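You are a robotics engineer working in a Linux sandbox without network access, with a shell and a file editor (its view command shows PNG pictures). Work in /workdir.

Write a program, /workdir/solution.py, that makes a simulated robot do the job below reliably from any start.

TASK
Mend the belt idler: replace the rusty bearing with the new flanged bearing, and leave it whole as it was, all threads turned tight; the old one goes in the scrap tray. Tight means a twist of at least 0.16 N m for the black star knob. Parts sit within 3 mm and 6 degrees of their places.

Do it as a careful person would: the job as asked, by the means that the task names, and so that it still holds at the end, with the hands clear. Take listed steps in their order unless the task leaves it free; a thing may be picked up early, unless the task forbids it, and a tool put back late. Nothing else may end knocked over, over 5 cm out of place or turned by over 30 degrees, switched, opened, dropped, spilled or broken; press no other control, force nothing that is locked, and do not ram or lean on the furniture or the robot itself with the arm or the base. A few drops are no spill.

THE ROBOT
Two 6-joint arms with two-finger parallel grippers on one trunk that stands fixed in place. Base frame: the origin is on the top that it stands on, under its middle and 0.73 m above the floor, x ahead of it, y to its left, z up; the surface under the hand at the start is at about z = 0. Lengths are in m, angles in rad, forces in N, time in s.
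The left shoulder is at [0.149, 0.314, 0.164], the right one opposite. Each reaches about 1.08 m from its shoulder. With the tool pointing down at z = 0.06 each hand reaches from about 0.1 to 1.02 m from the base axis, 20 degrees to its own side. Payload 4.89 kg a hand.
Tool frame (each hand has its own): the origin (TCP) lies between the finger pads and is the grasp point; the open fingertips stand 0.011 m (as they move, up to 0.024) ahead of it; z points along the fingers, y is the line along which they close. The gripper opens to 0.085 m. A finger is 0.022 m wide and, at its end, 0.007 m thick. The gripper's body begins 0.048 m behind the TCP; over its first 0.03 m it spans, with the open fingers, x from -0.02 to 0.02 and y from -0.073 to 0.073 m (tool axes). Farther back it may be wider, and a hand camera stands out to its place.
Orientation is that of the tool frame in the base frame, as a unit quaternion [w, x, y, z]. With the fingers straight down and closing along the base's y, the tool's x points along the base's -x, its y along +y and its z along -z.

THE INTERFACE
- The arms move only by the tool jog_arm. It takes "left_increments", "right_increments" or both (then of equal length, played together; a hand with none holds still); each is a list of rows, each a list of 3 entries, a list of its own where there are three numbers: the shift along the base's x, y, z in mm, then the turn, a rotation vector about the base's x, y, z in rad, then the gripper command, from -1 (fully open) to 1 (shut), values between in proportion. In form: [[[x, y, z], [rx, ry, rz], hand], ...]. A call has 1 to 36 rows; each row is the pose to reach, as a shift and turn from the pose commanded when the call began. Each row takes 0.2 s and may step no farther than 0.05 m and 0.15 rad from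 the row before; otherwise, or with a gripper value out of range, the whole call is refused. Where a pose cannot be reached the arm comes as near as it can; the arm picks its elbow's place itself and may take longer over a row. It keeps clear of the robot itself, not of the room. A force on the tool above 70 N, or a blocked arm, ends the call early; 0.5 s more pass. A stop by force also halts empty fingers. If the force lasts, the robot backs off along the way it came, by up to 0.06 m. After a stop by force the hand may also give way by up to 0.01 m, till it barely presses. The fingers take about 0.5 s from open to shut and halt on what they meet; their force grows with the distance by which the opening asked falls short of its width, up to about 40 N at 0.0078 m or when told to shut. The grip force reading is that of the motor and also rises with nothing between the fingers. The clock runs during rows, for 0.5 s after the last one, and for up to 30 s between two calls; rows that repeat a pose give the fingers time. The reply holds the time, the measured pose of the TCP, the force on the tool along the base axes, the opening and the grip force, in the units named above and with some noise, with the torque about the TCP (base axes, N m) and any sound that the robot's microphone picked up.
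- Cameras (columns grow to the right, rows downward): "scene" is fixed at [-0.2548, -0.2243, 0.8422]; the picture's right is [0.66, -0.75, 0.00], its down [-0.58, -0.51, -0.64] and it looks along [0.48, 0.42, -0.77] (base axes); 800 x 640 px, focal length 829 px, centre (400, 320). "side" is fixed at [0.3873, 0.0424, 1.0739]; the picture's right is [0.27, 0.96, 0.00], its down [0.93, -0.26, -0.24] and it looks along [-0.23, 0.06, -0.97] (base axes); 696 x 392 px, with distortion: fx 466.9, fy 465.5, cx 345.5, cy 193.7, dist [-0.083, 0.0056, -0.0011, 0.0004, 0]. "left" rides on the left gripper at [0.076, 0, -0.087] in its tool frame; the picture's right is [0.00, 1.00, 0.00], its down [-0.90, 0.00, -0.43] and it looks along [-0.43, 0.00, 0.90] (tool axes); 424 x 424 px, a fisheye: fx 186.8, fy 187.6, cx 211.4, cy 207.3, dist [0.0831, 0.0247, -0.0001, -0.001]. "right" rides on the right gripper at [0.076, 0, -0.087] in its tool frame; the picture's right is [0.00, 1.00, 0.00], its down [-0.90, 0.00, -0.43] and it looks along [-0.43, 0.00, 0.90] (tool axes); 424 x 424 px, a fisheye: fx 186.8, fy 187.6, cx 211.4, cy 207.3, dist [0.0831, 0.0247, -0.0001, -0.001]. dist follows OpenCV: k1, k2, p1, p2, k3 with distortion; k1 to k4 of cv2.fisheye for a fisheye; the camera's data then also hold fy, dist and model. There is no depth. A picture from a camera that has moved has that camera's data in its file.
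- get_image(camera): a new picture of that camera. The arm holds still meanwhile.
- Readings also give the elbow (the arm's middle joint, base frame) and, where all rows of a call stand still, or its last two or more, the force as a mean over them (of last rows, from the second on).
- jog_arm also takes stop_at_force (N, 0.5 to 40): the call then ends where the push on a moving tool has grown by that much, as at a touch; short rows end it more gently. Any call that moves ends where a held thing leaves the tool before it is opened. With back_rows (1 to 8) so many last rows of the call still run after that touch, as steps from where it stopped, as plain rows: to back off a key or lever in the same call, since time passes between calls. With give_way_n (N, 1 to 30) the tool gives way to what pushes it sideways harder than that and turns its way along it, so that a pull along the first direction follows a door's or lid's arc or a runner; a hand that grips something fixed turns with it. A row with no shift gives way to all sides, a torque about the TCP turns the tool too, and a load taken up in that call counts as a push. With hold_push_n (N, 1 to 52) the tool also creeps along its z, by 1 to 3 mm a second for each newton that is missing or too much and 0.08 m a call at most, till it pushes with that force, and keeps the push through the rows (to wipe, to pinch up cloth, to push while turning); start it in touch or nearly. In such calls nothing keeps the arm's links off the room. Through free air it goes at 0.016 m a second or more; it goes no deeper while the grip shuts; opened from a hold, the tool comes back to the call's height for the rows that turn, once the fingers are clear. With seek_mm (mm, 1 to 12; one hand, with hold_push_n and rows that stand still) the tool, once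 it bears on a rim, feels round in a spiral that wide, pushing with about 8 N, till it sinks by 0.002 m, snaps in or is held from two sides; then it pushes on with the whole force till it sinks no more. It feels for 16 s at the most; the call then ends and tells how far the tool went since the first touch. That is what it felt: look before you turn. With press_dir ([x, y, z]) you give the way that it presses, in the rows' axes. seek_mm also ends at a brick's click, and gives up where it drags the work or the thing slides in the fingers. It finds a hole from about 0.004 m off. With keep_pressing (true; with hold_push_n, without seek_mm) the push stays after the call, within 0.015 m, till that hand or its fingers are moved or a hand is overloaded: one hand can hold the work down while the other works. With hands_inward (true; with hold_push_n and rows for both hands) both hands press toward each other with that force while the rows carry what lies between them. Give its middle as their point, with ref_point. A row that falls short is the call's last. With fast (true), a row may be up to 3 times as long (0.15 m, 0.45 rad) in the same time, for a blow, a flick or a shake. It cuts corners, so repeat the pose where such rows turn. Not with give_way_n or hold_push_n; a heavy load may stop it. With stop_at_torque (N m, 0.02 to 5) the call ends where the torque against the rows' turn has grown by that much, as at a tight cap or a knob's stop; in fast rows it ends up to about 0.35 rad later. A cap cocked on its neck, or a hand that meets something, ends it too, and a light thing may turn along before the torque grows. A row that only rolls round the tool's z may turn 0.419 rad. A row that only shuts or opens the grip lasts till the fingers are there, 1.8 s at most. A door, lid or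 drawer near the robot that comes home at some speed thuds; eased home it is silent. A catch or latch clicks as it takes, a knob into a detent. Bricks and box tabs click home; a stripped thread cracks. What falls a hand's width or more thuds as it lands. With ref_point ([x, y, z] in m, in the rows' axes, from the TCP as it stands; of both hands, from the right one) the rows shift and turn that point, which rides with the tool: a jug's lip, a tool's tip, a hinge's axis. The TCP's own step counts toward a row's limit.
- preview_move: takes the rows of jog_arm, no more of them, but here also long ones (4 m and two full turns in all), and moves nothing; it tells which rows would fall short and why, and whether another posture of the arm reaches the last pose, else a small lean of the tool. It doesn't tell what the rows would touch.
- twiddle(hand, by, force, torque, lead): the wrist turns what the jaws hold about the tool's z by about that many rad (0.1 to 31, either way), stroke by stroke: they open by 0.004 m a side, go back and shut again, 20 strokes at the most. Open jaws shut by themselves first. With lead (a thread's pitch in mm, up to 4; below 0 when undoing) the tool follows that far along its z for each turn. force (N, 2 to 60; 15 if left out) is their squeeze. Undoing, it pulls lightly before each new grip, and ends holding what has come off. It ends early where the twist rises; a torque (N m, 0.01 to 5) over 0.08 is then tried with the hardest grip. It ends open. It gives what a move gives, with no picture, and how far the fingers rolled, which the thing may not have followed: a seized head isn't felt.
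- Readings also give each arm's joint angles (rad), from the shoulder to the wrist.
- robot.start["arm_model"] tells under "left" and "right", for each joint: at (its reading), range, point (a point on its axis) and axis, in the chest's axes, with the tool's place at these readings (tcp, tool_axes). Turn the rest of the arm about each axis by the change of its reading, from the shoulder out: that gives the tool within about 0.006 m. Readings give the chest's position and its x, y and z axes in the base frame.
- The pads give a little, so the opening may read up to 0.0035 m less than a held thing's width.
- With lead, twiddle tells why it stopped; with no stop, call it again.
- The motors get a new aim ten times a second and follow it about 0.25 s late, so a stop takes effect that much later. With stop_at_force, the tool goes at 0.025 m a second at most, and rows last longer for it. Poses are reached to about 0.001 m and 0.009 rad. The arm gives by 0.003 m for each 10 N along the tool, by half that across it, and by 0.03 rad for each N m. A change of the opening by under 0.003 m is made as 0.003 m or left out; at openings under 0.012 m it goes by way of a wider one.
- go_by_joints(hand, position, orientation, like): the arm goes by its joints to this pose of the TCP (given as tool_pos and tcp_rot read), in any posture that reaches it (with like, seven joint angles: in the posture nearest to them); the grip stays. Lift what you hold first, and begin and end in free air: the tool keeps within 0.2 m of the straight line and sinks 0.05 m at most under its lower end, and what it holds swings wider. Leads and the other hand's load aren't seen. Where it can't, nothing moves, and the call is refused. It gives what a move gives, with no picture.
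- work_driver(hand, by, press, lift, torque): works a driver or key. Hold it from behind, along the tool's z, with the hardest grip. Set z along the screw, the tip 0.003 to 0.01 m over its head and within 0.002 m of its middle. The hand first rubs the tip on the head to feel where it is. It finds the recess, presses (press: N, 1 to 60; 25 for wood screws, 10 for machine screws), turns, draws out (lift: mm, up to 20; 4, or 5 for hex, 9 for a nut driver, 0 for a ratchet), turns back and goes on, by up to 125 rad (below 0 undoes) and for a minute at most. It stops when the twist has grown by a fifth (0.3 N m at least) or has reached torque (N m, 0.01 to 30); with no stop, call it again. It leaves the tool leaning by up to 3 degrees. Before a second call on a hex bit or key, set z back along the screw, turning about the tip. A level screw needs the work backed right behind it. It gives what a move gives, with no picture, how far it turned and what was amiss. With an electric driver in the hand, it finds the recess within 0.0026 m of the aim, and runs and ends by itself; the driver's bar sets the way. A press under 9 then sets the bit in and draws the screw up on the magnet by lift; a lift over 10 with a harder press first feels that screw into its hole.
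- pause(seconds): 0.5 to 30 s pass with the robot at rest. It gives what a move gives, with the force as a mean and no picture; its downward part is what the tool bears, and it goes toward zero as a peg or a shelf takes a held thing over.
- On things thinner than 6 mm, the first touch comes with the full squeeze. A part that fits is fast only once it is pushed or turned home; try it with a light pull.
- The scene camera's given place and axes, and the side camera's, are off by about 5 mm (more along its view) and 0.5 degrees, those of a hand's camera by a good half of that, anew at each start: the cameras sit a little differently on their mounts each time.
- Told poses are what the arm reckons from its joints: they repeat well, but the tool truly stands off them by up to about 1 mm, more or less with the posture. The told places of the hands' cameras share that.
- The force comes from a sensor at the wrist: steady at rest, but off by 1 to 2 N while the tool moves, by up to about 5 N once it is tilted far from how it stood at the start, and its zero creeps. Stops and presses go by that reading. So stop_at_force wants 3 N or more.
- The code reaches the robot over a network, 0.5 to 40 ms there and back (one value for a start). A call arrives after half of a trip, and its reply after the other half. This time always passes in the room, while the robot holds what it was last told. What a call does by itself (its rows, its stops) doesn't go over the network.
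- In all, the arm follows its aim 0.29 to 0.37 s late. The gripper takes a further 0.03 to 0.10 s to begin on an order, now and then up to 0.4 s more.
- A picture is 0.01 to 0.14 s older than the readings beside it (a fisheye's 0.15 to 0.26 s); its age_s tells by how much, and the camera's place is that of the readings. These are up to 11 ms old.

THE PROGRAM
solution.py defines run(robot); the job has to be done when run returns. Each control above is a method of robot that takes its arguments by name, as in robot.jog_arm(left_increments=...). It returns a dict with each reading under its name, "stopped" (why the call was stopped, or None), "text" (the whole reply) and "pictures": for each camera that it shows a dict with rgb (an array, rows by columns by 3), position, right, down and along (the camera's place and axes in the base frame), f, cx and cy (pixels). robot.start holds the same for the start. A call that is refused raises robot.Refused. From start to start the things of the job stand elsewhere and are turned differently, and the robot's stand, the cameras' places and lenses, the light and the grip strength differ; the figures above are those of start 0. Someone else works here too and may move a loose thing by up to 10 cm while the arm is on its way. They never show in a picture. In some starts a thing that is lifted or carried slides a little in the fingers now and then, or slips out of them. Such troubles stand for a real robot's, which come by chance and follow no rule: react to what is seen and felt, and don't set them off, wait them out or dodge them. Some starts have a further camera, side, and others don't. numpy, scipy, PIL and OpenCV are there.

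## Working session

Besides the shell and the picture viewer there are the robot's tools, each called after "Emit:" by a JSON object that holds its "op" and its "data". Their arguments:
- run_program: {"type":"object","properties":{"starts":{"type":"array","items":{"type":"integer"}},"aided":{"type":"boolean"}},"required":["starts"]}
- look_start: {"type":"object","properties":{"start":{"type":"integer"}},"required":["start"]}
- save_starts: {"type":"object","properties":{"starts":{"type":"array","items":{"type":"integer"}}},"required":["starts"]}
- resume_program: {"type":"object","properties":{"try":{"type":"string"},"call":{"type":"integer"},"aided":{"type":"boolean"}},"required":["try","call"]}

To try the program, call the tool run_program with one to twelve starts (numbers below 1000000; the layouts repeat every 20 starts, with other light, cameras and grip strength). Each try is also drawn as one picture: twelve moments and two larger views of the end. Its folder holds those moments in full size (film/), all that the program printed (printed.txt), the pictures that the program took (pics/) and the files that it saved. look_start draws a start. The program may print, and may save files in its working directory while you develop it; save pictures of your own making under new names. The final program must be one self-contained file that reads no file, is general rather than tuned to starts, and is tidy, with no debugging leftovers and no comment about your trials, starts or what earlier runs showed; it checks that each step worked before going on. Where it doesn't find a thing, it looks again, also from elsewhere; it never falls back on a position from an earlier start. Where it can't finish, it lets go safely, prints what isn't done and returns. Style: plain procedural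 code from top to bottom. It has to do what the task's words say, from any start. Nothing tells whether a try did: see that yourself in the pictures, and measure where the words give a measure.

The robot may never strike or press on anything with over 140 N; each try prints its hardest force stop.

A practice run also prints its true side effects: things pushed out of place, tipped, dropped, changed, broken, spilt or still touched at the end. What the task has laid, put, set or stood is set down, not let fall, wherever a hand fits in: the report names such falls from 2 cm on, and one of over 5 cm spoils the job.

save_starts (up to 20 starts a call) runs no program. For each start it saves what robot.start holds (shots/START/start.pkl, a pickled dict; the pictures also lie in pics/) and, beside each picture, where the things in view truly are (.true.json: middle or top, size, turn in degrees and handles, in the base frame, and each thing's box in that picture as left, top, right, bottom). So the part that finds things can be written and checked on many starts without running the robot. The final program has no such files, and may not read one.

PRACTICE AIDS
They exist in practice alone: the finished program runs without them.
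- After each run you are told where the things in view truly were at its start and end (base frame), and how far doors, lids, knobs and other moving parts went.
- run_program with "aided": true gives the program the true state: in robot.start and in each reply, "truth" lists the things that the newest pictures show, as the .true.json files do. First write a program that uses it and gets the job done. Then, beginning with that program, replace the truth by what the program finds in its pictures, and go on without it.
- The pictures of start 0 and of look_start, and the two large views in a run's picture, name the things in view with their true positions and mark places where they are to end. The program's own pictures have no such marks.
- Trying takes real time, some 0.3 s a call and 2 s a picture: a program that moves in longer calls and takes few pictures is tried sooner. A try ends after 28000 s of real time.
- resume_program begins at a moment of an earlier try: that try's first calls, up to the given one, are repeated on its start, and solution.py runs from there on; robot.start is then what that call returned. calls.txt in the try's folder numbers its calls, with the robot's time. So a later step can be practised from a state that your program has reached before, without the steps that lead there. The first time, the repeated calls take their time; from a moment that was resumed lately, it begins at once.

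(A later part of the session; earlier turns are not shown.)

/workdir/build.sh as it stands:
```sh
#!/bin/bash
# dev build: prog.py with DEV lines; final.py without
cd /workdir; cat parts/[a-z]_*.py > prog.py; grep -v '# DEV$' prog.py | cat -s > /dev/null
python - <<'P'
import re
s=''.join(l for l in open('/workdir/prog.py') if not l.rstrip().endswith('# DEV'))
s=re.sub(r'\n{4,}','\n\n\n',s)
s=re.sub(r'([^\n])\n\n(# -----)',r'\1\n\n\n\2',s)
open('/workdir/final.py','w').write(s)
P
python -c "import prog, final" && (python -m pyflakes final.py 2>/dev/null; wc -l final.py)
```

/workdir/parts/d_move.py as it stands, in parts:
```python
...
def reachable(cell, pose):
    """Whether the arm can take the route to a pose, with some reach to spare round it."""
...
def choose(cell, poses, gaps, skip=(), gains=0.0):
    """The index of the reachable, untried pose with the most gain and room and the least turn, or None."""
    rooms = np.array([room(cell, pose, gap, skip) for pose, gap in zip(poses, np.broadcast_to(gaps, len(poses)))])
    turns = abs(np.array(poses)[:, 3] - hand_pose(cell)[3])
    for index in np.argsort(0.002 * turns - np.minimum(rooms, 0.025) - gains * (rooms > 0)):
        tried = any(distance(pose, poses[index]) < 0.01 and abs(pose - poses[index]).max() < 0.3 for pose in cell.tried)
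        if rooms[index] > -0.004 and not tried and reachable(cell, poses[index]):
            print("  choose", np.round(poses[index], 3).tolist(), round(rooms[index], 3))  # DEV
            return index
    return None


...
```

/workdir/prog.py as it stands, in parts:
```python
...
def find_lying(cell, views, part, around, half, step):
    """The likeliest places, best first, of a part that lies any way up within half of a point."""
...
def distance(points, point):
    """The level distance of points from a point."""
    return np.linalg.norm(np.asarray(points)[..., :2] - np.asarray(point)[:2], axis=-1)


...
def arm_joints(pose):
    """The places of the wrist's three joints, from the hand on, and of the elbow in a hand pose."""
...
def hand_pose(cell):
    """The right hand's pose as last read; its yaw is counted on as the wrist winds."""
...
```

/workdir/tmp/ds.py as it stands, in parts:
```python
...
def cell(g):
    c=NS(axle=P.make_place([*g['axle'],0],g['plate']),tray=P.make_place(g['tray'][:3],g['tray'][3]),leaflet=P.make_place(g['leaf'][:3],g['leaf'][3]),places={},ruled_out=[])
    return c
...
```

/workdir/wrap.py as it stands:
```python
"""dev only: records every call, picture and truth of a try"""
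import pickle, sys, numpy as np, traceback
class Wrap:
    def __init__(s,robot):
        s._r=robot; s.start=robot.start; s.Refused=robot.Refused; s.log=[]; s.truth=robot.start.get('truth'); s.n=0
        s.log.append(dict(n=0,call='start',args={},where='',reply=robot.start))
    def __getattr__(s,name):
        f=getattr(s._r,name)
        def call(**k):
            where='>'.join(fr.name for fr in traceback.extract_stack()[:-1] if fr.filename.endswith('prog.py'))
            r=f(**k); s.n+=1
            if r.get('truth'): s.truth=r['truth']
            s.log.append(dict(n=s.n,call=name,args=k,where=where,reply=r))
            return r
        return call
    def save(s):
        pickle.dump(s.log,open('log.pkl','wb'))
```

```bash
cd /workdir && cat parts/e_job.py
```

```text
# ---------------------------------------------------------------- finding the things

def survey(cell, shift):
    """Views of the whole table from three sides, taken from a shifted stand."""
    views = []
    for pose in SURVEY:
        travel(cell, np.add(pose, [*shift, 0, 0, 0]))
        views.append(look(cell))
    return views


def find_things(cell):
    """Find the idler, the tray, the new bearing and the leaflet that stands behind them."""
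    for shift in SURVEY_SHIFTS:
        views = survey(cell, shift)
        tray, leaflet = find_tray(views), find_leaflet(views)
        idler, new = find_standing(views, IDLER), find_standing(views, NEW)
        print("survey", *[show(place) for place in (tray, leaflet, idler, new)])  # DEV
        if tray.score > 0.5 and min(idler.score, new.score) > 0.28:
            axle = idler.middle * [1, 1, 0]
            cell.axle = make_place(axle, plate_heading(views, axle))
            cell.tray, cell.leaflet = tray, leaflet if leaflet.score > 0.3 else None
            cell.places[NEW.name] = new
            return
    raise GiveUp("the idler, the tray or the new bearing cannot be found")


def seat_of(cell, part):
    """Where the middle of a part belongs on the axle."""
    return cell.axle.middle + part.seat * UP


def measure_axle(cell):
    """Look at the knob's hole from all round, to learn the axle's place and the camera's true seat."""
    views, holes = [], []
    for raised in (0.0, 0.015):
        for yaw, z in ((-PI / 2, 0.22), (0, 0.17), (PI / 2, 0.22), (PI, 0.17), (PI, 0.22), (PI / 2, 0.17)):
            pose = np.array([*cell.axle.middle[:2], z + raised, yaw, 0.0])
            if reachable(cell, pose):
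                travel(cell, pose)
                view = look(cell)
                hole = fit_upright(view, HOLE, seat_of(cell, HOLE), 0.012)
                print("hole", show(hole))  # DEV
                if hole.score > 0.4:
                    views.append(view)
                    holes.append(hole.middle)
        if len(views) >= 4:
            mount, axle, misfit = solve_mount(views, holes)
            print("mount", np.round(1000 * mount, 2), axle, misfit, "plate", cell.axle.turn)  # DEV
            if misfit < 1.2:
                cell.mount, cell.axle.middle = mount, np.array([*axle, 0.0])
                cell.places.update({part.name: make_place(seat_of(cell, part)) for part in STRIP})
                return
    raise GiveUp("the axle cannot be measured")


def inspect(cell, part, point, views):
    """The place of a part that seems to lie at a point in some views, as seen close up, or None."""
    views = views_of(cell, point, [-PI / 2, 0.0, PI / 2, PI], [0.09, 0.13, TRAVEL]) or views
    places = find_lying(cell, views, part, point, 0.02, 0.002)
    print("  inspect", len(views), *[show(place) for place in places[:3]])  # DEV
    return places[0] if places and places[0].score > 0.18 else None


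def search(cell, part):
    """The place of a part that has gone astray: look on the axle, nearby, then all over the table."""
    move(cell, at_height(hand_pose(cell), TRAVEL))
    set_jaws(cell, JAWS)
    if distance(cell.last_seen, cell.axle.middle) < 0.05 and not any(on_axle(cell, at) for at in cell.ruled_out):
        place = fit_on_axle(look_at_axle(cell), part, cell.axle.middle)
        print("  on axle?", show(place))  # DEV
        if place.score > 0.15:
            return place if place.middle[2] > part.seat + 0.004 else make_place(seat_of(cell, part))
    stands = [np.array([x, y, 0.0]) for x in (0.1, 0.3, 0.5) for y in (-0.4, -0.2, 0.0, 0.2, 0.4)]
    for stand in [cell.last_seen] + sorted(stands, key=lambda point: distance(point, cell.last_seen)):
        views = views_of(cell, stand, [-PI / 2, PI / 2], [TRAVEL, 0.3]) or views_of(cell, stand, [0.0, PI], [0.3])
        guesses = find_lying(cell, views, part, stand, 0.16, 0.004) if views else []
        print("  stand", np.round(stand, 2), len(views), *[show(place) for place in guesses[:4]])  # DEV
        for _ in range(2):
            if guesses and guesses[0].score > 0.15:
                place = inspect(cell, part, guesses[0].middle, views)
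                if place:
                    return place
                guesses = [guess for guess in guesses if distance(guess.middle, guesses[0].middle) > 0.02]
    raise GiveUp(f"the {part.name} cannot be found")


def look_at_axle(cell):
    """A view of the axle from just over its tip."""
    poses = [np.array([*cell.axle.middle[:2], 0.175, yaw, 0.0]) for yaw in (hand_pose(cell)[3], *YAWS)]
    index = choose(cell, poses, JAWS, [IDLER.name])
    if index is None:
        raise GiveUp("the axle cannot be reached")
    travel(cell, poses[index])
    return look(cell)


# ---------------------------------------------------------------- taking hold of a part

def make_hold(offset, lean, width, tilt=0.0, exact=False):
    """How the hand holds a part: the TCP's offset from its middle at yaw 0, the hand's lean, the
    gap and the part's tilt; exact if that is known well enough to thread the part on the axle."""
    return SimpleNamespace(offset=np.array(offset), lean=lean, width=width, tilt=tilt, exact=exact)


def pose_on(hold, middle, yaw):
    """The hand pose in which a part that is held so has its middle there."""
    return np.array([*(middle + Rotation.from_euler("Z", yaw).apply(hold.offset)), yaw, hold.lean])


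def choose_pose(cell, part, hold, middle, yaws=YAWS):
    """The best hand pose for a part that is held so with its middle there, or None."""
    poses = [pose_on(hold, middle, yaw) for yaw in yaws]
    skip = [part.name, IDLER.name] if on_axle(cell, middle) else [part.name]
    index = choose(cell, poses, hold.width + PLAY, skip)
    return None if index is None else poses[index]


def yaws_for(part, place):
    """The yaws at which the fingers lie flat on a part that stands on one of its faces."""
    if not part.lobes:
        return YAWS
    return [yaw for yaw in place.turn + PI / 6 + np.arange(-4, 6) * PI / 3 if YAWS[0] < yaw < YAWS[-1]]


def approach_standing(cell, part):
    """Come over an upright part and sight it; give the pose and hold for its usual grip, or None."""
    threaded = on_axle(cell, cell.places[part.name].middle)
    hold = make_hold([0.004 * part.lean / LEAN, 0, part.hold], part.lean, part.width, exact=not threaded)
    for _ in range(4):
        place = cell.places[part.name]
        pose = choose_pose(cell, part, hold, place.middle, yaws_for(part, place))
        if pose is None:
            return None
        travel(cell, at_height(pose, TRAVEL if distance(pose, hand_pose(cell)) > 0.015 else hand_pose(cell)[2]))
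        set_jaws(cell, part.span + PLAY * (1.5 if threaded else 1))
        travel(cell, at_height(pose, max(pose[2] + 0.04, 0.16 * threaded)))
        seen = fit_upright(look(cell), part, place.middle, 0.002 if threaded else 0.012)
        print("  see", part.name, np.round(1000 * (seen.middle - place.middle), 1), round(seen.turn, 2), round(seen.score, 2))  # DEV
        if threaded:
            seen.middle = place.middle
        elif seen.score < 0.3:
            lose(cell, part, place.middle, "is not where it was")
        cell.places[part.name] = seen
        askew = abs((seen.turn - pose[3]) % (PI / 3) - PI / 6) if part.lobes else 0.0
        if distance(seen.middle, place.middle) < 0.004 and askew < 0.1:
            return pose_on(hold, seen.middle, pose[3]), hold
    lose(cell, part, place.middle, "does not stay in one place")


def ways_to_grip(part, place):
    """The grips on a part as it lies: the pose, the gap, and a swing of the lean that rights it."""
    waist = place.middle + Rotation.from_euler("ZY", [place.turn, place.tilt]).apply(part.waist * UP)
    floor = place.middle[2] - rest_height(part, place.tilt)
    flat = not 0 < place.tilt < PI
    swing = 0.0 if part is RUSTY else min(place.tilt, PI / 2)
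    for yaw in YAWS if flat else (place.turn + 2.4) % (PI / 2) - 2.4 + np.arange(4) * PI / 2:
        along = 1 if flat else round(np.cos(yaw - place.turn))
        if along == 0 and abs(place.tilt - PI / 2) > 0.15:
            continue
        width = part.width if along else part.height
        swings = {0.0, -along * swing, along * swing if flat or len(part.solids) == 1 else 0.0}
        for lean in (-0.5, -0.25, 0.0, 0.3, 0.6, 1.05):
            pose = np.array([*(waist if along else place.middle), yaw, lean])
            pose[:3] -= attitude(pose).apply((finger_reach(width) - 0.008) * UP)
            pose[2] = max(pose[2], floor + 0.0025 + finger_reach(width) * np.cos(lean) + 0.011 * abs(np.sin(lean)))
            yield from ((pose, width, change) for change in swings if -0.55 < lean + change < 1.1)


def approach_lying(cell, part):
    """Come over a part that lies badly; give a grip pose and the hold that will set it down better."""
    place = cell.places[part.name]
    poses, widths, swings = zip(*ways_to_grip(part, place))
    gains = np.abs(swings) - 0.01 * abs(np.array(poses)[:, 4])
    index = choose(cell, poses, np.add(widths, PLAY), [part.name], gains)
    if index is None:
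        raise GiveUp(f"the {part.name} cannot be reached")
    pose, width, swing = poses[index], widths[index], swings[index]
    print("  regrip", show(place), "swing", round(swing, 2), "width", width)  # DEV
    travel(cell, at_height(pose, TRAVEL))
    set_jaws(cell, width + PLAY + part.span - part.width)
    travel(cell, at_height(pose, pose[2] + 0.04))
    offset = Rotation.from_euler("zy", [-pose[3], swing]).apply(pose[:3] - place.middle)
    return pose, make_hold(offset, pose[4] + swing, width, place.tilt - abs(swing))


def lose(cell, part, point, how):
    """Note that a part's place is no longer known, and where it last was."""
    cell.places.pop(part.name, None)
    cell.hold, cell.last_seen = None, np.array([point[0], point[1], 0.0])
    raise Setback(f"the {part.name} {how}")


def check_hold(cell, part):
    """Make sure that the held part is still between the fingers, and as it was gripped."""
    gap = cell.reading["right_finger_gap"]
    if gap < 0.74 * cell.hold.width:
        set_jaws(cell, cell.hold.width + PLAY)
        lose(cell, part, hand_pose(cell), "has slipped out of the fingers")
    if gap < cell.hold.width - 0.004:
        cell.hold.exact = False


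def unscrew_knob(cell):
    """Turn the knob until it is off its thread and in the fingers."""
    for _ in range(7):
        cell.reading = cell.robot.twiddle(hand="right", by=-31, force=30, lead=-PITCH)
        note(cell, "unscrew")  # DEV
        if "come off" in (cell.reading["stopped"] or ""):
            return
    set_jaws(cell, KNOB.span + PLAY)
    lose(cell, KNOB, cell.axle.middle, "has not come off in the fingers")


def eased(cell, z):
    """The hand's pose at another height, shifted a little the way that the axle pushes it."""
    pose = at_height(hand_pose(cell), z)
    pose[:2] += np.clip(0.0001 * np.array(cell.reading["right_contact_force"][:2]), -0.0006, 0.0006)
    return pose


def draw_off(cell, part):
    """Draw the held part up off the axle, easing it sideways wherever it binds."""
    for _ in range(8):
        free = feel_to(cell, eased(cell, AXLE_TIP + 0.008 + part.height / 2 + cell.hold.offset[2]), force=10)
        note(cell, "drawn")  # DEV
        check_hold(cell, part)
        if free:
            return
    let_go(cell, part)
    lose(cell, part, cell.axle.middle, "binds on the axle")


def take(cell, part):
    """Grip a part, wherever it is and however it lies, and lift it clear."""
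    if part.name not in cell.places:
        cell.places[part.name] = search(cell, part)
    place = cell.places[part.name]
    threaded = on_axle(cell, place.middle)
    standing = threaded or place.tilt == 0 and not may_be_propped(cell, part, place)
    pose, hold = standing and approach_standing(cell, part) or approach_lying(cell, part)
    if not feel_to(cell, pose):
        note(cell, "touched")  # DEV
        if hand_pose(cell)[2] > pose[2] + 0.005:
            cell.tried.append(pose)
            lose(cell, part, place.middle, "is not free to be gripped")
        move(cell, at_height(pose, hand_pose(cell)[2] + 0.002))
    set_jaws(cell, 0.0)
    note(cell, "grip " + part.name)  # DEV
    gap = cell.reading["right_finger_gap"]
    if not -0.004 < gap - hold.width < 0.007:
        if gap > 0.74 * hold.width:
            cell.tried.append(pose)
        elif cell.places[part.name].score < 0.3:
            cell.ruled_out.append(place.middle)
        set_jaws(cell, hold.width + PLAY)
        lose(cell, part, place.middle, "is not between the fingers")
    del cell.places[part.name]
    cell.hold, cell.ruled_out, cell.tried = hold, [], []
    if threaded:
        if part is KNOB:
            unscrew_knob(cell)
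        draw_off(cell, part)
    move(cell, at_height(hand_pose(cell), TRAVEL), 0.015)
    note(cell, "lifted")  # DEV
    check_hold(cell, part)


# ---------------------------------------------------------------- setting a part down

def let_go(cell, part):
    """Open the fingers and rise to where the part can be seen."""
    set_jaws(cell, cell.hold.width + PLAY + part.span - part.width)
    cell.hold = None
    pose = hand_pose(cell)
    move(cell, at_height(pose, max(pose[2] + 0.04, 0.175 * on_axle(cell, pose))), 0.015)


def set_down(cell, part, pose, middle):
    """Lower the held part until it rests with its middle there, let it go and see how it lies."""
    hold = cell.hold
    travel(cell, at_height(pose, pose[2] + 0.02))
    touched = not feel_to(cell, at_height(pose, pose[2] - 0.012), step=0.002, force=4)
    note(cell, f"set {part.name} {1000 * (hand_pose(cell)[2] - pose[2]):.1f}")  # DEV
    check_hold(cell, part)
    if not touched or "out of reach" in cell.reading["text"]:
        raise Setback(f"the {part.name} does not come to rest")
    let_go(cell, part)
    cell.last_seen = middle
    view = look(cell)
    place = fit_upright(view, part, middle, 0.012)
    print("  stands", np.round(1000 * (place.middle - middle), 1), round(place.score, 2))  # DEV
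    if hold.tilt != 0 or hold.lean != part.lean or place.score < 0.35:
        move(cell, at_height(pose, LOW))
        set_jaws(cell, JAWS)
        place = inspect(cell, part, middle, [view]) or search(cell, part)
    cell.places[part.name] = place


def put_aside(cell, part):
    """Set the held part down on the table near the idler, where there is room round it."""
    spots = TABLE[::10, ::10].reshape(-1, 3)
    gaps = np.minimum.reduce([clearance(cell, spots), -tray_margin(cell, spots),
                              0.28 - abs(distance(spots, SHOULDER) - 0.54), spots[:, 0] - 0.08, spots[:, 1] + 0.46,
                              *(distance(spots, at) - radius - 0.08 for at, radius in ROBOT_FEET),
                              *(distance(spots, pose) - 0.03 for pose in cell.tried)])
    wanted = 0.06 if cell.hold.lean == part.lean and cell.hold.tilt == 0 else 0.09
    merits = np.minimum(gaps - part.span / 2, wanted) - 0.06 * distance(spots, cell.axle.middle)
    for _ in range(10):
        middle = spots[merits.argmax()] + rest_height(part, cell.hold.tilt) * UP
        pose = choose_pose(cell, part, cell.hold, middle)
        if pose is not None:
            cell.tried.append(pose)
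            set_down(cell, part, pose, middle)
            cell.tried = []
            return
        merits[distance(spots, middle) < 0.06] = -1
    raise GiveUp(f"there is no room for the {part.name}")


def find_tray_again(cell):
    """Find the tray after it has been moved."""
    tray = find_tray(views_of(cell, cell.tray.middle, [-PI / 2, PI / 2], [0.28]) or [look(cell)])
    for shift in SURVEY_SHIFTS:
        print("tray again", show(tray))  # DEV
        if tray.score > 0.5:
            return tray
        tray = find_tray(survey(cell, shift))
    raise GiveUp("the tray cannot be found")


def put_in_tray(cell, part):
    """Set the held part down in the tray, which is sighted anew on the way down."""
    middle = cell.tray.middle + (TRAY_FLOOR + rest_height(part, cell.hold.tilt)) * UP
    pose = choose_pose(cell, part, cell.hold, middle)
    if pose is None:
        raise GiveUp("the tray cannot be reached")
    travel(cell, at_height(pose, 0.09))
    tray = find_tray([look(cell)])
    print("tray", show(tray))  # DEV
    if tray.score < 0.3 or distance(tray.middle, middle) > 0.015:
        cell.tray = find_tray_again(cell)
        raise Setback("the tray is not where it was")
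    set_down(cell, part, pose, middle)
    tray = find_tray([look(cell)])
    print("tray after", show(tray))  # DEV
    if tray.score < 0.3 or distance(tray.middle, middle) > 0.015:
        cell.tray = find_tray_again(cell)
    if tray_margin(cell, cell.places[part.name].middle) < 0.015:
        raise Setback(f"the {part.name} is not in the tray")


# ---------------------------------------------------------------- putting a part on the axle

def over_axle(cell, part, yaws):
    """Bring the held part over the axle's tip; give the hand pose in which it will be seated."""
    pose = choose_pose(cell, part, cell.hold, seat_of(cell, part), yaws)
    if pose is None:
        raise GiveUp("the axle cannot be reached")
    travel(cell, at_height(pose, AXLE_TIP + 0.018 + part.height / 2 + part.hold))
    note(cell, "over axle")  # DEV
    look(cell)  # DEV
    check_hold(cell, part)
    return pose


def check_seat(cell, part, slack):
    """Let go of a part on the axle and see that it sits no more than slack over its seat."""
    felt = hand_pose(cell)[2] - part.hold - part.seat
    let_go(cell, part)
    place = fit_on_axle(look_at_axle(cell), part, cell.axle.middle)
    print("  seat", part.name, "felt", round(1000 * felt, 1), "seen", round(1000 * (place.middle[2] - part.seat), 1), round(place.score, 2))  # DEV
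    seen = place.middle[2] - part.seat if place.score > 0.2 else felt
    if min(seen, felt) > slack:
        lose(cell, part, cell.axle.middle, "does not sit on its seat")


def slide_on(cell, part):
    """Slide the held part down the axle to its seat, twisting it wherever it catches."""
    pose = over_axle(cell, part, YAWS)
    target, caught = at_height(pose, pose[2] - 0.004), []
    while len(caught) < 6:
        feel_to(cell, target)
        note(cell, f"slid {1000 * (hand_pose(cell)[2] - pose[2]):.1f}")  # DEV
        check_hold(cell, part)
        caught.append(hand_pose(cell)[2] - pose[2])
        if caught[-1] < 0.0015 or len(caught) > 2 and caught[-3] - caught[-1] < 0.001:
            break
        phase = np.arange(1, 25) * PI / 6
        circle = 0.0012 * len(caught[-2:]) * np.sin(phase / 4)[:, None] * level(phase)
        push(cell, 6, circle, 0.25 * np.sin(phase / 2))
        target = eased(cell, target[2])
    if caught[-1] > 0.02:
        draw_off(cell, part)
        cell.hold.exact = False
        raise Setback(f"the {part.name} does not go on the axle")
    check_seat(cell, part, 0.003)


def screw_on(cell, part):
    """Start the knob on its thread, run it down and tighten it."""
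    pose = over_axle(cell, part, [PI / 2, PI / 4, 3 * PI / 4])
    for attempt in range(3):
        feel_to(cell, pose, step=0.002, force=4)
        note(cell, "on tip")  # DEV
        check_hold(cell, part)
        phase = np.arange(1, 13) * PI / 6
        push(cell, 4, 0.001 * attempt * np.sin(phase / 2)[:, None] * level(2 * phase), -0.38 * phase)
        note(cell, "started")  # DEV
        started = hand_pose(cell)
        caught = not feel_to(cell, at_height(started, started[2] + 0.005), step=0.001, force=5)
        note(cell, "pulled")  # DEV
        check_hold(cell, part)
        if caught:
            break
        travel(cell, at_height(pose, started[2] + 0.012))
    else:
        cell.hold.exact = False
        raise Setback("the knob does not find its thread")
    move(cell, started)
    for _ in range(7):
        cell.reading = cell.robot.twiddle(hand="right", by=31, force=30, lead=PITCH, torque=TIGHT)
        note(cell, "screw")  # DEV
        if "torque asked" in (cell.reading["stopped"] or ""):
            return check_seat(cell, part, 0.0015)
    let_go(cell, part)
    lose(cell, part, cell.axle.middle, "does not get tight")


# ---------------------------------------------------------------- the job

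def bring(cell, part, put):
    """Take a part and put it in its place, going on from where things are after each setback."""
    for _ in range(14):
        try:
            if cell.hold is None:
                take(cell, part)
            check_hold(cell, part)
            if cell.hold.exact or put in (put_aside, put_in_tray):
                return put(cell, part)
            put_aside(cell, part)
        except Setback as setback:
            print(f"Setback: {setback}; trying again.")
            note(cell, "setback"); look(cell)  # DEV
    raise GiveUp(f"the {part.name} cannot be brought to its place")


def withdraw(cell, part):
    """Set down whatever is held, and take the hand up and away from the work."""
    try:
        if cell.hold is not None:
            check_hold(cell, part)
            put_aside(cell, part)
    except (GiveUp, Setback):
        if cell.hold is not None:
            feel_to(cell, at_height(hand_pose(cell), 0.01), force=4)
            let_go(cell, part)
    move(cell, at_height(hand_pose(cell), max(hand_pose(cell)[2], 0.25)))
    look(cell)  # DEV


def show(place):  # DEV
    return f"[{place.middle[0]:.3f} {place.middle[1]:.3f} {place.middle[2]:.3f} u{place.turn:.2f} t{np.degrees(place.tilt):.0f} s{place.score:.2f}]"  # DEV


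def note(cell, tag):  # DEV
    r = cell.reading  # DEV
    print(f"{tag} #{getattr(cell.robot, 'n', '')} t{r['t']:.0f}", np.round(hand_pose(cell) * [1000, 1000, 1000, 1, 1], 2).tolist(), "F", r["right_contact_force"], "gap", r["right_finger_gap"], (r["stopped"] or "")[:17] + (r["stopped"] or "")[31:60])  # DEV


def run(robot):
    cell = SimpleNamespace(robot=robot, reading=robot.start, grip=-1.0, white=None, mount=np.zeros(6),
                           axle=None, tray=None, leaflet=None, places={}, hold=None, last_seen=None,
                           ruled_out=[], tried=[])
    steps = [(part, put_aside, f"take off the {part.name}") for part in STRIP[:-1]]
    steps += [(RUSTY, put_in_tray, "put the rusty bearing in the scrap tray")]
    steps += [(part, slide_on, f"fit the {part.name}") for part in BUILD[:-1]]
    steps += [(KNOB, screw_on, "screw the star knob tight")]
    part = None
    try:
        park_left_arm(cell)
        move(cell, at_height(hand_pose(cell), 0.36))
        find_things(cell)
        measure_axle(cell)
        while steps:
            part, put, _ = steps[0]
            bring(cell, part, put)
            steps.pop(0)
        print("The idler is mended, and the rusty bearing is in the scrap tray.")
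    except (GiveUp, Setback, robot.Refused) as trouble:
        print(f"Not finished: {trouble}. Still to do: {'; '.join(words for _, _, words in steps)}.")
    withdraw(cell, part)
```

```bash
cd /workdir && python - <<'P'
import re
def sub(f,a,b):
    s=open(f).read(); assert s.count(a)==1,(f,a,s.count(a)); open(f,'w').write(s.replace(a,b))
sub('parts/e_job.py','find_lying(cell, views, part, point, 0.02, 0.002)','find_lying(cell, views, part, point, 0.03, 0.002)')
sub('parts/e_job.py','min(idler.score, new.score) > 0.28','min(idler.score, new.score) > 0.25')
sub('parts/d_move.py','''        tried = any(distance(pose, poses[index]) < 0.01 and abs(pose - poses[index]).max() < 0.3 for pose in cell.tried)
        if rooms[index] > -0.004 and not tried and reachable(cell, poses[index]):
''','''        pose = poses[index]
        tried = any(distance(other, pose) < 0.01 and abs(other - pose).max() < 0.3 for other in cell.tried)
        if rooms[index] > -0.004 and not tried and reachable(cell, pose):
''')
P
cat dev_stress.py dev_solution.py; cat tmp/logs.py | head -40; ls runs | tail -5
```

```text
"""dev only: the hand lets parts fall at random, to exercise the recovery"""
import sys; sys.path.insert(0,'/workdir')
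import wrap, importlib.util, shutil, contextlib, io, random, inspect, numpy as np
P=0.55
class Dropper(wrap.Wrap):
    def __init__(s,robot):
        super().__init__(robot); s.rng=random.Random(str(robot.start['right_tool_pos'])+str(robot.start['pictures']['scene']['position'])); s.plan={}
    def jog_arm(s,**k):
        jog=wrap.Wrap.__getattr__(s,'jog_arm')
        fr={f.function:f.frame for f in inspect.stack(0)}
        if 'bring' in fr and 'move' in fr and 'right_increments' in k and 'stop_at_force' not in k:
            v=fr['bring'].f_locals; cell=v['cell']; key=(v['part'].name,v['put'].__name__); rows=k['right_increments']
            if key not in s.plan: s.plan[key]=s.rng.choice([0,1,1,1,2]) if s.rng.random()<P else -1
            if cell.hold is not None and cell.grip==1 and len(rows)>=4 and s.plan[key]>=0 and 'let_go' not in fr and 'screw_on' not in fr or (cell.hold is not None and 'over_axle' in fr and len(rows)>=4 and s.plan[key]>=0):
                s.plan[key]-=1
                if s.plan[key]<0:
                    n=s.rng.randrange(1,len(rows)-2); g=float(1-2*(cell.hold.width+.014)/.085)
                    new=rows[:n]+[[a,b,g] for a,b,_ in rows[n:n+2]]+[[*rows[n+1][:2],g]]*2+[[*rows[n+1][:2],1.0]]*5
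                    r=jog(right_increments=new[:36]); r['stopped']='stopped in row 1 (right hand): the held thing left the tool'
                    print('FORCED drop of',key,np.round(r['right_tool_pos'],3),'#',s.n); return r
        return jog(**k)
def run(robot):
    shutil.copy('/workdir/prog.py','prog.py')
    spec=importlib.util.spec_from_file_location('prog','prog.py'); prog=importlib.util.module_from_spec(spec); spec.loader.exec_module(prog)
    w=Dropper(robot); out=io.StringIO()
    try:
        with contextlib.redirect_stdout(out): prog.run(w)
    finally:
        w.save(); open('dev.txt','w').write(out.getvalue())
        print('forced',out.getvalue().count('FORCED'),'setbacks',out.getvalue().count('trying again'))
        for l in out.getvalue().splitlines():
            if l.startswith(('Not fin','The idler','Not done','!')): print(l[:110])
import sys; sys.path.insert(0,'/workdir')
import wrap, importlib.util, shutil, contextlib, io
def run(robot):
    shutil.copy('/workdir/prog.py','prog.py')
    spec=importlib.util.spec_from_file_location('prog','prog.py'); prog=importlib.util.module_from_spec(spec); spec.loader.exec_module(prog)
    w=wrap.Wrap(robot); out=io.StringIO()
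    try:
        with contextlib.redirect_stdout(out): prog.run(w)
    finally:
        w.save(); open('dev.txt','w').write(out.getvalue())
        for l in out.getvalue().splitlines():
            if 'trying again' in l or l.startswith(('Not fin','The idler','Not done','!')): print(l)
import pickle,numpy as np,cv2,glob
def log(name):
    L=pickle.load(open(sorted(glob.glob(f'/workdir/runs/{name}*/log.pkl'),key=len)[0],'rb')); last=None
    for e in L:
        if 'right_tool_pos' in e['reply']: last=e['reply']
        e['last']=last
    return L
def pics(L,c='right'): return [(e['n'],e['reply']['pictures'][c],e) for e in L if c in e['reply'].get('pictures',{})]
def sheet(items,out,cols=6,sc=1.0,crop=None,gamma=.75):
    ims=[]
    for tag,im in items:
        im=im[:,:,::-1] if im.ndim==3 else cv2.cvtColor(im,cv2.COLOR_GRAY2BGR)
        if crop: im=im[crop[1]:crop[3],crop[0]:crop[2]]
        im=cv2.resize(np.ascontiguousarray(im),None,fx=sc,fy=sc,interpolation=cv2.INTER_CUBIC if sc>1 else cv2.INTER_AREA)
        im=(255*(np.clip(im,0,255)/255)**gamma).astype('uint8'); cv2.putText(im,str(tag),(3,12),0,0.42,(0,255,255),1); ims.append(im)
    H=max(i.shape[0] for i in ims);W=max(i.shape[1] for i in ims);rows=(len(ims)+cols-1)//cols
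    S=np.zeros((rows*H,cols*W,3),'uint8')
    for k,im in enumerate(ims): S[k//cols*H:k//cols*H+im.shape[0],k%cols*W:k%cols*W+im.shape[1]]=im
    cv2.imwrite(out,S)
019_start131
019_start135
019_start136
019_start138
019_start139
```

```bash
cd /workdir && export OMP_NUM_THREADS=1 && ./build.sh && cat > tmp/elb.py <<'P'
import sys; sys.path.insert(0,'/workdir'); sys.path.insert(0,'/workdir/tmp')
import prog, logs, numpy as np
from types import SimpleNamespace
for nm in ['017_start40','019_start131','019_start136']:
    try: L=logs.log(nm)
    except Exception as e: print(nm,e); continue
    errs=[]
    for e in L:
        r=e['reply']
        if 'right_elbow' in r and 'right_tool_pos' in r:
            pose=prog.hand_pose(SimpleNamespace(reading=r))
            el=prog.arm_joints(pose)[3]
            errs.append(np.r_[el-np.array(r['right_elbow']),np.linalg.norm(prog.arm_joints(pose)[2]-prog.SHOULDER),r['right_joint angles'][3]])
    errs=np.array(errs); print(nm,len(errs),np.round(np.median(errs,0),3),np.round(np.abs(errs).max(0),3))
P
ls runs | grep 017 | head -3; python tmp/elb.py
```

```text
1092 final.py
017_start102
017_start103
017_start104
017_start40 list index out of range
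019_start131 689 [ 1.000e-03 -1.000e-03 -0.000e+00  5.010e-01  1.822e+00] [0.005 0.005 0.003 0.813 2.592]
019_start136 529 [ 0.     0.    -0.     0.411  2.091] [0.006 0.01  0.004 0.816 2.745]
```

```bash
cd /workdir && python - <<'P'
def sub(f,a,b):
    s=open(f).read(); assert s.count(a)==1,(f,a,s.count(a)); open(f,'w').write(s.replace(a,b))
sub('parts/e_job.py','''    except (GiveUp, Setback):
        if cell.hold is not None:
            feel_to''','''    except (GiveUp, Setback, cell.robot.Refused):
        if cell.hold is not None:
            feel_to''')
P
./build.sh && cp dev_solution.py solution.py
```

```text
1092 final.py
```

Emit:
{"op": "run_program", "data": {"starts": [140,141,142,143,144,145,146,147,148,149,150,151], "aided": true}}

```text
start 140: the program ran to its end; ended at 852 s after 291 calls; force stops 0; side effects: none; picture: runs/020_start140/film.png
truly, at the start (base frame, m): flanged bearing middle [0.112, 0.167, 0.01], turned 8.0 degrees; idler drum middle [0.235, 0.115, 0.073], turned -90.0 degrees; flanged bearing middle [0.235, 0.115, 0.098], turned -90.0 degrees; thrust collar middle [0.235, 0.115, 0.114], turned -90.0 degrees; black star knob middle [0.235, 0.115, 0.132], turned -90.0 degrees; rusty bearing middle [0.235, 0.115, 0.048], turned -90.0 degrees; scrap tray top [0.159, -0.082, 0.004], turned 158.0 degrees; idler leaflet middle [0.541, 0.063, 0.133], turned -100.0 degrees
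truly, at the end (base frame, m): flanged bearing middle [0.235, 0.115, 0.048], turned 0.0 degrees; idler drum middle [0.235, 0.115, 0.073], turned -127.0 degrees; flanged bearing middle [0.235, 0.115, 0.098], turned -91.0 degrees; thrust collar middle [0.235, 0.115, 0.114], turned -90.0 degrees; black star knob middle [0.235, 0.115, 0.132], turned 15.0 degrees; rusty bearing middle [0.158, -0.083, 0.014], turned -135.0 degrees; scrap tray top [0.159, -0.082, 0.004], turned 158.0 degrees; scrap tray middle [0.159, -0.082, 0.015], turned 158.0 degrees; idler leaflet middle [0.541, 0.063, 0.133], turned -100.0 degrees
The idler is mended, and the rusty bearing is in the scrap tray.

start 141: the program ran to its end; ended at 838 s after 303 calls; force stops 0; side effects: none; picture: runs/020_start141/film.png
truly, at the start (base frame, m): flanged bearing middle [0.188, -0.117, 0.01], turned 76.0 degrees; idler drum middle [0.185, 0.015, 0.073], turned -90.0 degrees; flanged bearing middle [0.185, 0.015, 0.098], turned -90.0 degrees; thrust collar middle [0.185, 0.015, 0.114], turned -90.0 degrees; black star knob middle [0.185, 0.015, 0.132], turned -90.0 degrees; rusty bearing middle [0.185, 0.015, 0.048], turned -90.0 degrees; scrap tray top [0.353, -0.188, 0.004], turned -122.0 degrees; idler leaflet middle [0.49, 0.145, 0.133], turned -89.0 degrees; carton leaflet middle [0.786, 0.185, 0.133], turned 90.0 degrees; scrap tray middle [0.353, -0.188, 0.015], turned -122.0 degrees
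truly, at the end (base frame, m): flanged bearing middle [0.185, 0.015, 0.048], turned 85.0 degrees; idler drum middle [0.185, 0.015, 0.073], turned -120.0 degrees; flanged bearing middle [0.185, 0.015, 0.098], turned -91.0 degrees; thrust collar middle [0.185, 0.015, 0.114], turned -90.0 degrees; black star knob middle [0.185, 0.015, 0.132], turned 14.0 degrees; rusty bearing middle [0.353, -0.194, 0.014], turned -101.0 degrees; scrap tray top [0.353, -0.188, 0.004], turned -122.0 degrees; scrap tray middle [0.353, -0.188, 0.015], turned -122.0 degrees; idler leaflet middle [0.49, 0.145, 0.133], turned -89.0 degrees
The idler is mended, and the rusty bearing is in the scrap tray.

start 142: the program ran to its end; ended at 1100 s after 426 calls; force stops 0; side effects: none; picture: runs/020_start142/film.png
truly, at the start (base frame, m): flanged bearing middle [0.317, 0.058, 0.01], turned 16.0 degrees; idler drum middle [0.235, 0.115, 0.073], turned -90.0 degrees; flanged bearing middle [0.235, 0.115, 0.098], turned -90.0 degrees; thrust collar middle [0.235, 0.115, 0.114], turned -90.0 degrees; black star knob middle [0.235, 0.115, 0.132], turned -90.0 degrees; rusty bearing middle [0.235, 0.115, 0.048], turned -90.0 degrees; scrap tray top [0.282, -0.143, 0.004], turned 11.0 degrees; idler leaflet middle [0.584, 0.078, 0.133], turned -88.0 degrees; scrap tray middle [0.282, -0.143, 0.015], turned 11.0 degrees
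truly, at the end (base frame, m): flanged bearing middle [0.235, 0.115, 0.048], turned 1.0 degrees; idler drum middle [0.235, 0.115, 0.073], turned -155.0 degrees; flanged bearing middle [0.235, 0.115, 0.098], turned -90.0 degrees; thrust collar middle [0.235, 0.115, 0.114], turned -90.0 degrees; black star knob middle [0.235, 0.115, 0.132], turned 45.0 degrees; rusty bearing middle [0.282, -0.146, 0.014], turned -151.0 degrees; scrap tray top [0.282, -0.144, 0.004], turned 11.0 degrees; scrap tray middle [0.282, -0.144, 0.015], turned 11.0 degrees; idler leaflet middle [0.584, 0.078, 0.133], turned -88.0 degrees
Setback: the new bearing has slipped out of the fingers; trying again.
Setback: the hand was held up on its way; trying again.
Setback: the star knob has slipped out of the fingers; trying again.
The idler is mended, and the rusty bearing is in the scrap tray.

start 143: the program ran to its end; ended at 841 s after 301 calls; force stops 0; side effects: none; picture: runs/020_start143/film.png
truly, at the start (base frame, m): flanged bearing middle [0.322, -0.016, 0.01], turned 101.0 degrees; idler drum middle [0.285, 0.065, 0.073], turned -90.0 degrees; flanged bearing middle [0.285, 0.065, 0.098], turned -90.0 degrees; thrust collar middle [0.285, 0.065, 0.114], turned -90.0 degrees; black star knob middle [0.285, 0.065, 0.132], turned -90.0 degrees; rusty bearing middle [0.285, 0.065, 0.048], turned -90.0 degrees; scrap tray top [0.295, -0.244, 0.004], turned -109.0 degrees; idler leaflet middle [0.595, 0.012, 0.133], turned -100.0 degrees; scrap tray middle [0.295, -0.244, 0.015], turned -109.0 degrees
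truly, at the end (base frame, m): flanged bearing middle [0.285, 0.065, 0.048], turned 89.0 degrees; idler drum middle [0.285, 0.065, 0.073], turned -90.0 degrees; flanged bearing middle [0.285, 0.065, 0.098], turned -90.0 degrees; thrust collar middle [0.285, 0.065, 0.114], turned -90.0 degrees; black star knob middle [0.285, 0.065, 0.132], turned 104.0 degrees; rusty bearing middle [0.292, -0.25, 0.014], turned -149.0 degrees; scrap tray top [0.295, -0.244, 0.004], turned -109.0 degrees; idler leaflet middle [0.595, 0.012, 0.133], turned -100.0 degrees; scrap tray middle [0.295, -0.244, 0.015], turned -109.0 degrees
The idler is mended, and the rusty bearing is in the scrap tray.

start 144: the program ran to its end; ended at 960 s after 334 calls; force stops 0; side effects: none; picture: runs/020_start144/film.png
truly, at the start (base frame, m): flanged bearing middle [0.224, 0.248, 0.01], turned -19.0 degrees; idler drum middle [0.135, 0.115, 0.073], turned -90.0 degrees; flanged bearing middle [0.135, 0.115, 0.098], turned -90.0 degrees; thrust collar middle [0.135, 0.115, 0.114], turned -90.0 degrees; black star knob middle [0.135, 0.115, 0.132], turned -90.0 degrees; rusty bearing middle [0.135, 0.115, 0.048], turned -90.0 degrees; scrap tray top [0.177, -0.113, 0.004], turned -66.0 degrees; idler leaflet middle [0.443, 0.165, 0.133], turned -90.0 degrees
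truly, at the end (base frame, m): flanged bearing middle [0.135, 0.115, 0.048], turned -29.0 degrees; idler drum middle [0.135, 0.115, 0.073], turned -89.0 degrees; flanged bearing middle [0.135, 0.115, 0.098], turned 176.0 degrees; thrust collar middle [0.135, 0.115, 0.114], turned -90.0 degrees; black star knob middle [0.135, 0.115, 0.132], turned 15.0 degrees; rusty bearing middle [0.176, -0.114, 0.014], turned -165.0 degrees; scrap tray top [0.177, -0.113, 0.004], turned -66.0 degrees; scrap tray middle [0.177, -0.113, 0.015], turned -66.0 degrees; idler leaflet middle [0.443, 0.165, 0.133], turned -90.0 degrees
Setback: the new bearing is not where it was; trying again.
The idler is mended, and the rusty bearing is in the scrap tray.

start 145: the program ran to its end; ended at 918 s after 340 calls; force stops 0; side effects: none; picture: runs/020_start145/film.png
truly, at the start (base frame, m): flanged bearing middle [0.256, -0.023, 0.01], turned -19.0 degrees; idler drum middle [0.235, 0.115, 0.073], turned -90.0 degrees; flanged bearing middle [0.235, 0.115, 0.098], turned -90.0 degrees; thrust collar middle [0.235, 0.115, 0.114], turned -90.0 degrees; black star knob middle [0.235, 0.115, 0.132], turned -90.0 degrees; rusty bearing middle [0.235, 0.115, 0.048], turned -90.0 degrees; scrap tray top [0.237, -0.191, 0.004], turned 167.0 degrees; idler leaflet middle [0.474, 0.157, 0.133], turned -73.0 degrees; carton leaflet middle [0.836, 0.285, 0.133], turned 90.0 degrees
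truly, at the end (base frame, m): flanged bearing middle [0.235, 0.115, 0.048], turned -44.0 degrees; idler drum middle [0.235, 0.115, 0.073], turned -111.0 degrees; flanged bearing middle [0.235, 0.115, 0.098], turned -105.0 degrees; thrust collar middle [0.235, 0.115, 0.114], turned -89.0 degrees; black star knob middle [0.235, 0.115, 0.132], turned 31.0 degrees; rusty bearing middle [0.239, -0.19, 0.014], turned -45.0 degrees; scrap tray top [0.237, -0.191, 0.004], turned 167.0 degrees; idler leaflet middle [0.474, 0.157, 0.133], turned -73.0 degrees; scrap tray middle [0.237, -0.191, 0.015], turned 167.0 degrees
Setback: the drum is not where it was; trying again.
The idler is mended, and the rusty bearing is in the scrap tray.

start 146: the program ran to its end; ended at 843 s after 284 calls; force stops 0; side effects: none; picture: runs/020_start146/film.png
truly, at the start (base frame, m): flanged bearing middle [0.293, -0.066, 0.01], turned -62.0 degrees; idler drum middle [0.285, 0.065, 0.073], turned -90.0 degrees; flanged bearing middle [0.285, 0.065, 0.098], turned -90.0 degrees; thrust collar middle [0.285, 0.065, 0.114], turned -90.0 degrees; black star knob middle [0.285, 0.065, 0.132], turned -90.0 degrees; rusty bearing middle [0.285, 0.065, 0.048], turned -90.0 degrees; scrap tray top [0.157, -0.08, 0.004], turned 167.0 degrees; idler leaflet middle [0.582, 0.097, 0.133], turned -106.0 degrees; carton leaflet middle [0.886, 0.235, 0.133], turned 90.0 degrees
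truly, at the end (base frame, m): flanged bearing middle [0.285, 0.065, 0.048], turned -61.0 degrees; idler drum middle [0.285, 0.065, 0.073], turned -90.0 degrees; flanged bearing middle [0.285, 0.065, 0.098], turned -90.0 degrees; thrust collar middle [0.285, 0.065, 0.114], turned -90.0 degrees; black star knob middle [0.285, 0.065, 0.132], turned 14.0 degrees; rusty bearing middle [0.154, -0.08, 0.014], turned 150.0 degrees; scrap tray top [0.157, -0.08, 0.004], turned 167.0 degrees; scrap tray middle [0.157, -0.08, 0.015], turned 167.0 degrees; idler leaflet middle [0.582, 0.097, 0.133], turned -106.0 degrees
The idler is mended, and the rusty bearing is in the scrap tray.

start 147: the program ran to its end; ended at 817 s after 290 calls; force stops 0; side effects: none; picture: runs/020_start147/film.png
truly, at the start (base frame, m): flanged bearing middle [0.182, -0.067, 0.01], turned 128.0 degrees; idler drum middle [0.235, 0.115, 0.073], turned -90.0 degrees; flanged bearing middle [0.235, 0.115, 0.098], turned -90.0 degrees; thrust collar middle [0.235, 0.115, 0.114], turned -90.0 degrees; black star knob middle [0.235, 0.115, 0.132], turned -90.0 degrees; rusty bearing middle [0.235, 0.115, 0.048], turned -90.0 degrees; scrap tray top [0.279, -0.197, 0.004], turned -95.0 degrees; idler leaflet middle [0.494, 0.248, 0.133], turned -103.0 degrees; scrap tray middle [0.279, -0.197, 0.015], turned -95.0 degrees
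truly, at the end (base frame, m): flanged bearing middle [0.235, 0.115, 0.048], turned 120.0 degrees; idler drum middle [0.235, 0.115, 0.073], turned -90.0 degrees; flanged bearing middle [0.235, 0.115, 0.098], turned -90.0 degrees; thrust collar middle [0.235, 0.115, 0.114], turned 164.0 degrees; black star knob middle [0.235, 0.115, 0.132], turned 29.0 degrees; rusty bearing middle [0.279, -0.2, 0.014], turned 165.0 degrees; scrap tray top [0.279, -0.197, 0.004], turned -95.0 degrees; idler leaflet middle [0.494, 0.248, 0.133], turned -103.0 degrees; scrap tray middle [0.279, -0.197, 0.015], turned -95.0 degrees
The idler is mended, and the rusty bearing is in the scrap tray.

start 148: the program ran to its end; ended at 883 s after 326 calls; force stops 0; side effects: none; picture: runs/020_start148/film.png
truly, at the start (base frame, m): flanged bearing middle [0.329, 0.008, 0.01], turned -84.0 degrees; idler drum middle [0.235, 0.115, 0.073], turned -90.0 degrees; flanged bearing middle [0.235, 0.115, 0.098], turned -90.0 degrees; thrust collar middle [0.235, 0.115, 0.114], turned -90.0 degrees; black star knob middle [0.235, 0.115, 0.132], turned -90.0 degrees; rusty bearing middle [0.235, 0.115, 0.048], turned -90.0 degrees; scrap tray top [0.388, -0.209, 0.004], turned -114.0 degrees; idler leaflet middle [0.572, 0.251, 0.133], turned -82.0 degrees; scrap tray middle [0.388, -0.209, 0.015], turned -114.0 degrees
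truly, at the end (base frame, m): flanged bearing middle [0.235, 0.115, 0.048], turned -89.0 degrees; idler drum middle [0.235, 0.115, 0.073], turned -90.0 degrees; flanged bearing middle [0.235, 0.115, 0.098], turned -90.0 degrees; thrust collar middle [0.235, 0.115, 0.114], turned -90.0 degrees; black star knob middle [0.235, 0.115, 0.132], turned 44.0 degrees; rusty bearing middle [0.387, -0.21, 0.014], turned -150.0 degrees; scrap tray top [0.388, -0.209, 0.004], turned -114.0 degrees; idler leaflet middle [0.572, 0.251, 0.133], turned -82.0 degrees; scrap tray middle [0.388, -0.209, 0.015], turned -114.0 degrees
The idler is mended, and the rusty bearing is in the scrap tray.

start 149: the program ran to its end; ended at 864 s after 304 calls; force stops 0; side effects: none; picture: runs/020_start149/film.png
truly, at the start (base frame, m): flanged bearing middle [0.132, 0.165, 0.01], turned -144.0 degrees; idler drum middle [0.235, 0.115, 0.073], turned -90.0 degrees; flanged bearing middle [0.235, 0.115, 0.098], turned -90.0 degrees; thrust collar middle [0.235, 0.115, 0.114], turned -90.0 degrees; black star knob middle [0.235, 0.115, 0.132], turned -90.0 degrees; rusty bearing middle [0.235, 0.115, 0.048], turned -90.0 degrees; scrap tray top [0.321, -0.246, 0.004], turned -109.0 degrees; idler leaflet middle [0.515, 0.175, 0.133], turned -99.0 degrees
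truly, at the end (base frame, m): flanged bearing middle [0.235, 0.115, 0.048], turned -146.0 degrees; idler drum middle [0.235, 0.115, 0.073], turned -90.0 degrees; flanged bearing middle [0.235, 0.115, 0.098], turned -125.0 degrees; thrust collar middle [0.235, 0.115, 0.114], turned -90.0 degrees; black star knob middle [0.235, 0.115, 0.132], turned -46.0 degrees; rusty bearing middle [0.321, -0.252, 0.014], turned -90.0 degrees; scrap tray top [0.321, -0.246, 0.004], turned -109.0 degrees; idler leaflet middle [0.515, 0.175, 0.133], turned -99.0 degrees; scrap tray middle [0.321, -0.246, 0.015], turned -109.0 degrees
The idler is mended, and the rusty bearing is in the scrap tray.

start 150: the program ran to its end; ended at 834 s after 292 calls; force stops 0; side effects: none; picture: runs/020_start150/film.png
truly, at the start (base frame, m): flanged bearing middle [0.317, 0.139, 0.01], turned 127.0 degrees; idler drum middle [0.185, 0.065, 0.073], turned -90.0 degrees; flanged bearing middle [0.185, 0.065, 0.098], turned -90.0 degrees; thrust collar middle [0.185, 0.065, 0.114], turned -90.0 degrees; black star knob middle [0.185, 0.065, 0.132], turned -90.0 degrees; rusty bearing middle [0.185, 0.065, 0.048], turned -90.0 degrees; scrap tray top [0.219, -0.121, 0.004], turned -56.0 degrees; idler leaflet middle [0.487, 0.018, 0.133], turned -92.0 degrees; carton leaflet middle [0.786, 0.235, 0.133], turned 90.0 degrees
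truly, at the end (base frame, m): flanged bearing middle [0.185, 0.065, 0.048], turned 107.0 degrees; idler drum middle [0.185, 0.065, 0.073], turned -110.0 degrees; flanged bearing middle [0.185, 0.065, 0.098], turned -167.0 degrees; thrust collar middle [0.185, 0.065, 0.114], turned -90.0 degrees; black star knob middle [0.185, 0.065, 0.132], turned 44.0 degrees; rusty bearing middle [0.218, -0.124, 0.014], turned -150.0 degrees; scrap tray top [0.219, -0.121, 0.004], turned -56.0 degrees; scrap tray middle [0.219, -0.121, 0.015], turned -56.0 degrees; idler leaflet middle [0.487, 0.018, 0.133], turned -92.0 degrees
The idler is mended, and the rusty bearing is in the scrap tray.

start 151: the program ran to its end; ended at 808 s after 289 calls; force stops 0; side effects: none; picture: runs/020_start151/film.png
truly, at the start (base frame, m): flanged bearing middle [0.369, 0.04, 0.01], turned -19.0 degrees; idler drum middle [0.285, 0.065, 0.073], turned -90.0 degrees; flanged bearing middle [0.285, 0.065, 0.098], turned -90.0 degrees; thrust collar middle [0.285, 0.065, 0.114], turned -90.0 degrees; black star knob middle [0.285, 0.065, 0.132], turned -90.0 degrees; scrap tray top [0.17, -0.104, 0.004], turned -77.0 degrees; idler leaflet middle [0.594, 0.04, 0.133], turned -93.0 degrees
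truly, at the end (base frame, m): flanged bearing middle [0.285, 0.065, 0.048], turned -30.0 degrees; idler drum middle [0.285, 0.065, 0.073], turned -127.0 degrees; flanged bearing middle [0.285, 0.065, 0.098], turned -90.0 degrees; thrust collar middle [0.285, 0.065, 0.114], turned -90.0 degrees; black star knob middle [0.285, 0.065, 0.132], turned 104.0 degrees; rusty bearing middle [0.166, -0.109, 0.014], turned -105.0 degrees; scrap tray top [0.17, -0.104, 0.004], turned -77.0 degrees; scrap tray middle [0.17, -0.104, 0.015], turned -77.0 degrees; idler leaflet middle [0.594, 0.04, 0.133], turned -93.0 degrees
The idler is mended, and the rusty bearing is in the scrap tray.
```

```bash
cd /workdir && export OMP_NUM_THREADS=1; python tmp/endchk.py 020; grep -n -B8 -A6 "held up on" runs/020_start142/dev.txt | cut -c1-220; cp dev_stress.py solution.py
```

```text
020_start140 ok ok ok ok ok ok rusty z 0.014 t 0 maxF 7.7
020_start141 ok ok ok ok ok ok rusty z 0.014 t 0 maxF 9.0
020_start142 ok ok ok ok ok ok rusty z 0.014 t 0 maxF 9.0
020_start143 ok ok ok ok ok ok rusty z 0.014 t 0 maxF 5.1
020_start144 ok ok ok ok ok ok rusty z 0.014 t 0 maxF 5.6
020_start145 ok ok ok ok ok ok rusty z 0.014 t 0 maxF 5.2
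020_start146 ok ok ok ok ok ok rusty z 0.014 t 0 maxF 9.8
020_start147 ok ok ok ok ok ok rusty z 0.014 t 0 maxF 6.4
020_start148 ok ok ok ok ok ok rusty z 0.014 t 0 maxF 5.5
020_start149 ok ok ok ok ok ok rusty z 0.014 t 0 maxF 5.9
020_start150 ok ok ok ok ok ok rusty z 0.014 t 0 maxF 8.3
020_start151 ok ok ok ok ok ok rusty z 0.014 t 0 maxF 6.1
117-  seat thrust collar felt 0.8 seen -0.3 0.62
118-  choose [0.22, 0.001, 0.029, 0.524, 0.0] 0.027
119-  see star knob [-0.9 -0.6  0. ] 0.0 0.59
120-grip star knob #309 t737 [220.1, 0.2, 29.2, 0.52, -0.0] F [-0.5, 0.0, 0.6] gap 0.03 
121-lifted #310 t741 [220.1, -0.0, 200.4, 0.52, 0.0] F [0.3, -0.1, -1.1] gap 0.03 
122-  choose [0.234, 0.115, 0.15, 0.785, 0.0] 0.102
123-held up #312 t742 [233.8, 115.0, 199.5, 0.79, -0.0] F [0.2, -0.2, -0.4] gap 0.0 stopped in row 6 the held thing left the tool;
124-stopped in row 6 (right hand): the held thing left the tool; the commanded pose is now the measured one
125:Setback: the hand was held up on its way; trying again.
126-setback #312 t742 [233.8, 115.0, 199.5, 0.79, -0.0] F [0.2, -0.2, -0.4] gap 0.0 stopped in row 6 the held thing left the tool;
127-Setback: the star knob has slipped out of the fingers; trying again.
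128-setback #314 t744 [233.8, 114.8, 199.4, 0.79, -0.0] F [0.2, 0.0, -0.2] gap 0.0461 
129-  choose [0.234, 0.115, 0.175, 0.786, 0.0] 0.139
130-  on axle? [0.234 0.115 0.141 u0.17 t0 s0.00]
131-  stand [0.23 0.11 0.  ] 2 [0.233 -0.011 0.015 u0.20 t90 s0.34] [0.233 -0.011 0.015 u0.17 t90 s0.34] [0.235 -0.012 0.014 u2.08 t55 s0.22] [0.230 -0.014 0.014 u1.51 t55 s0.22]
```

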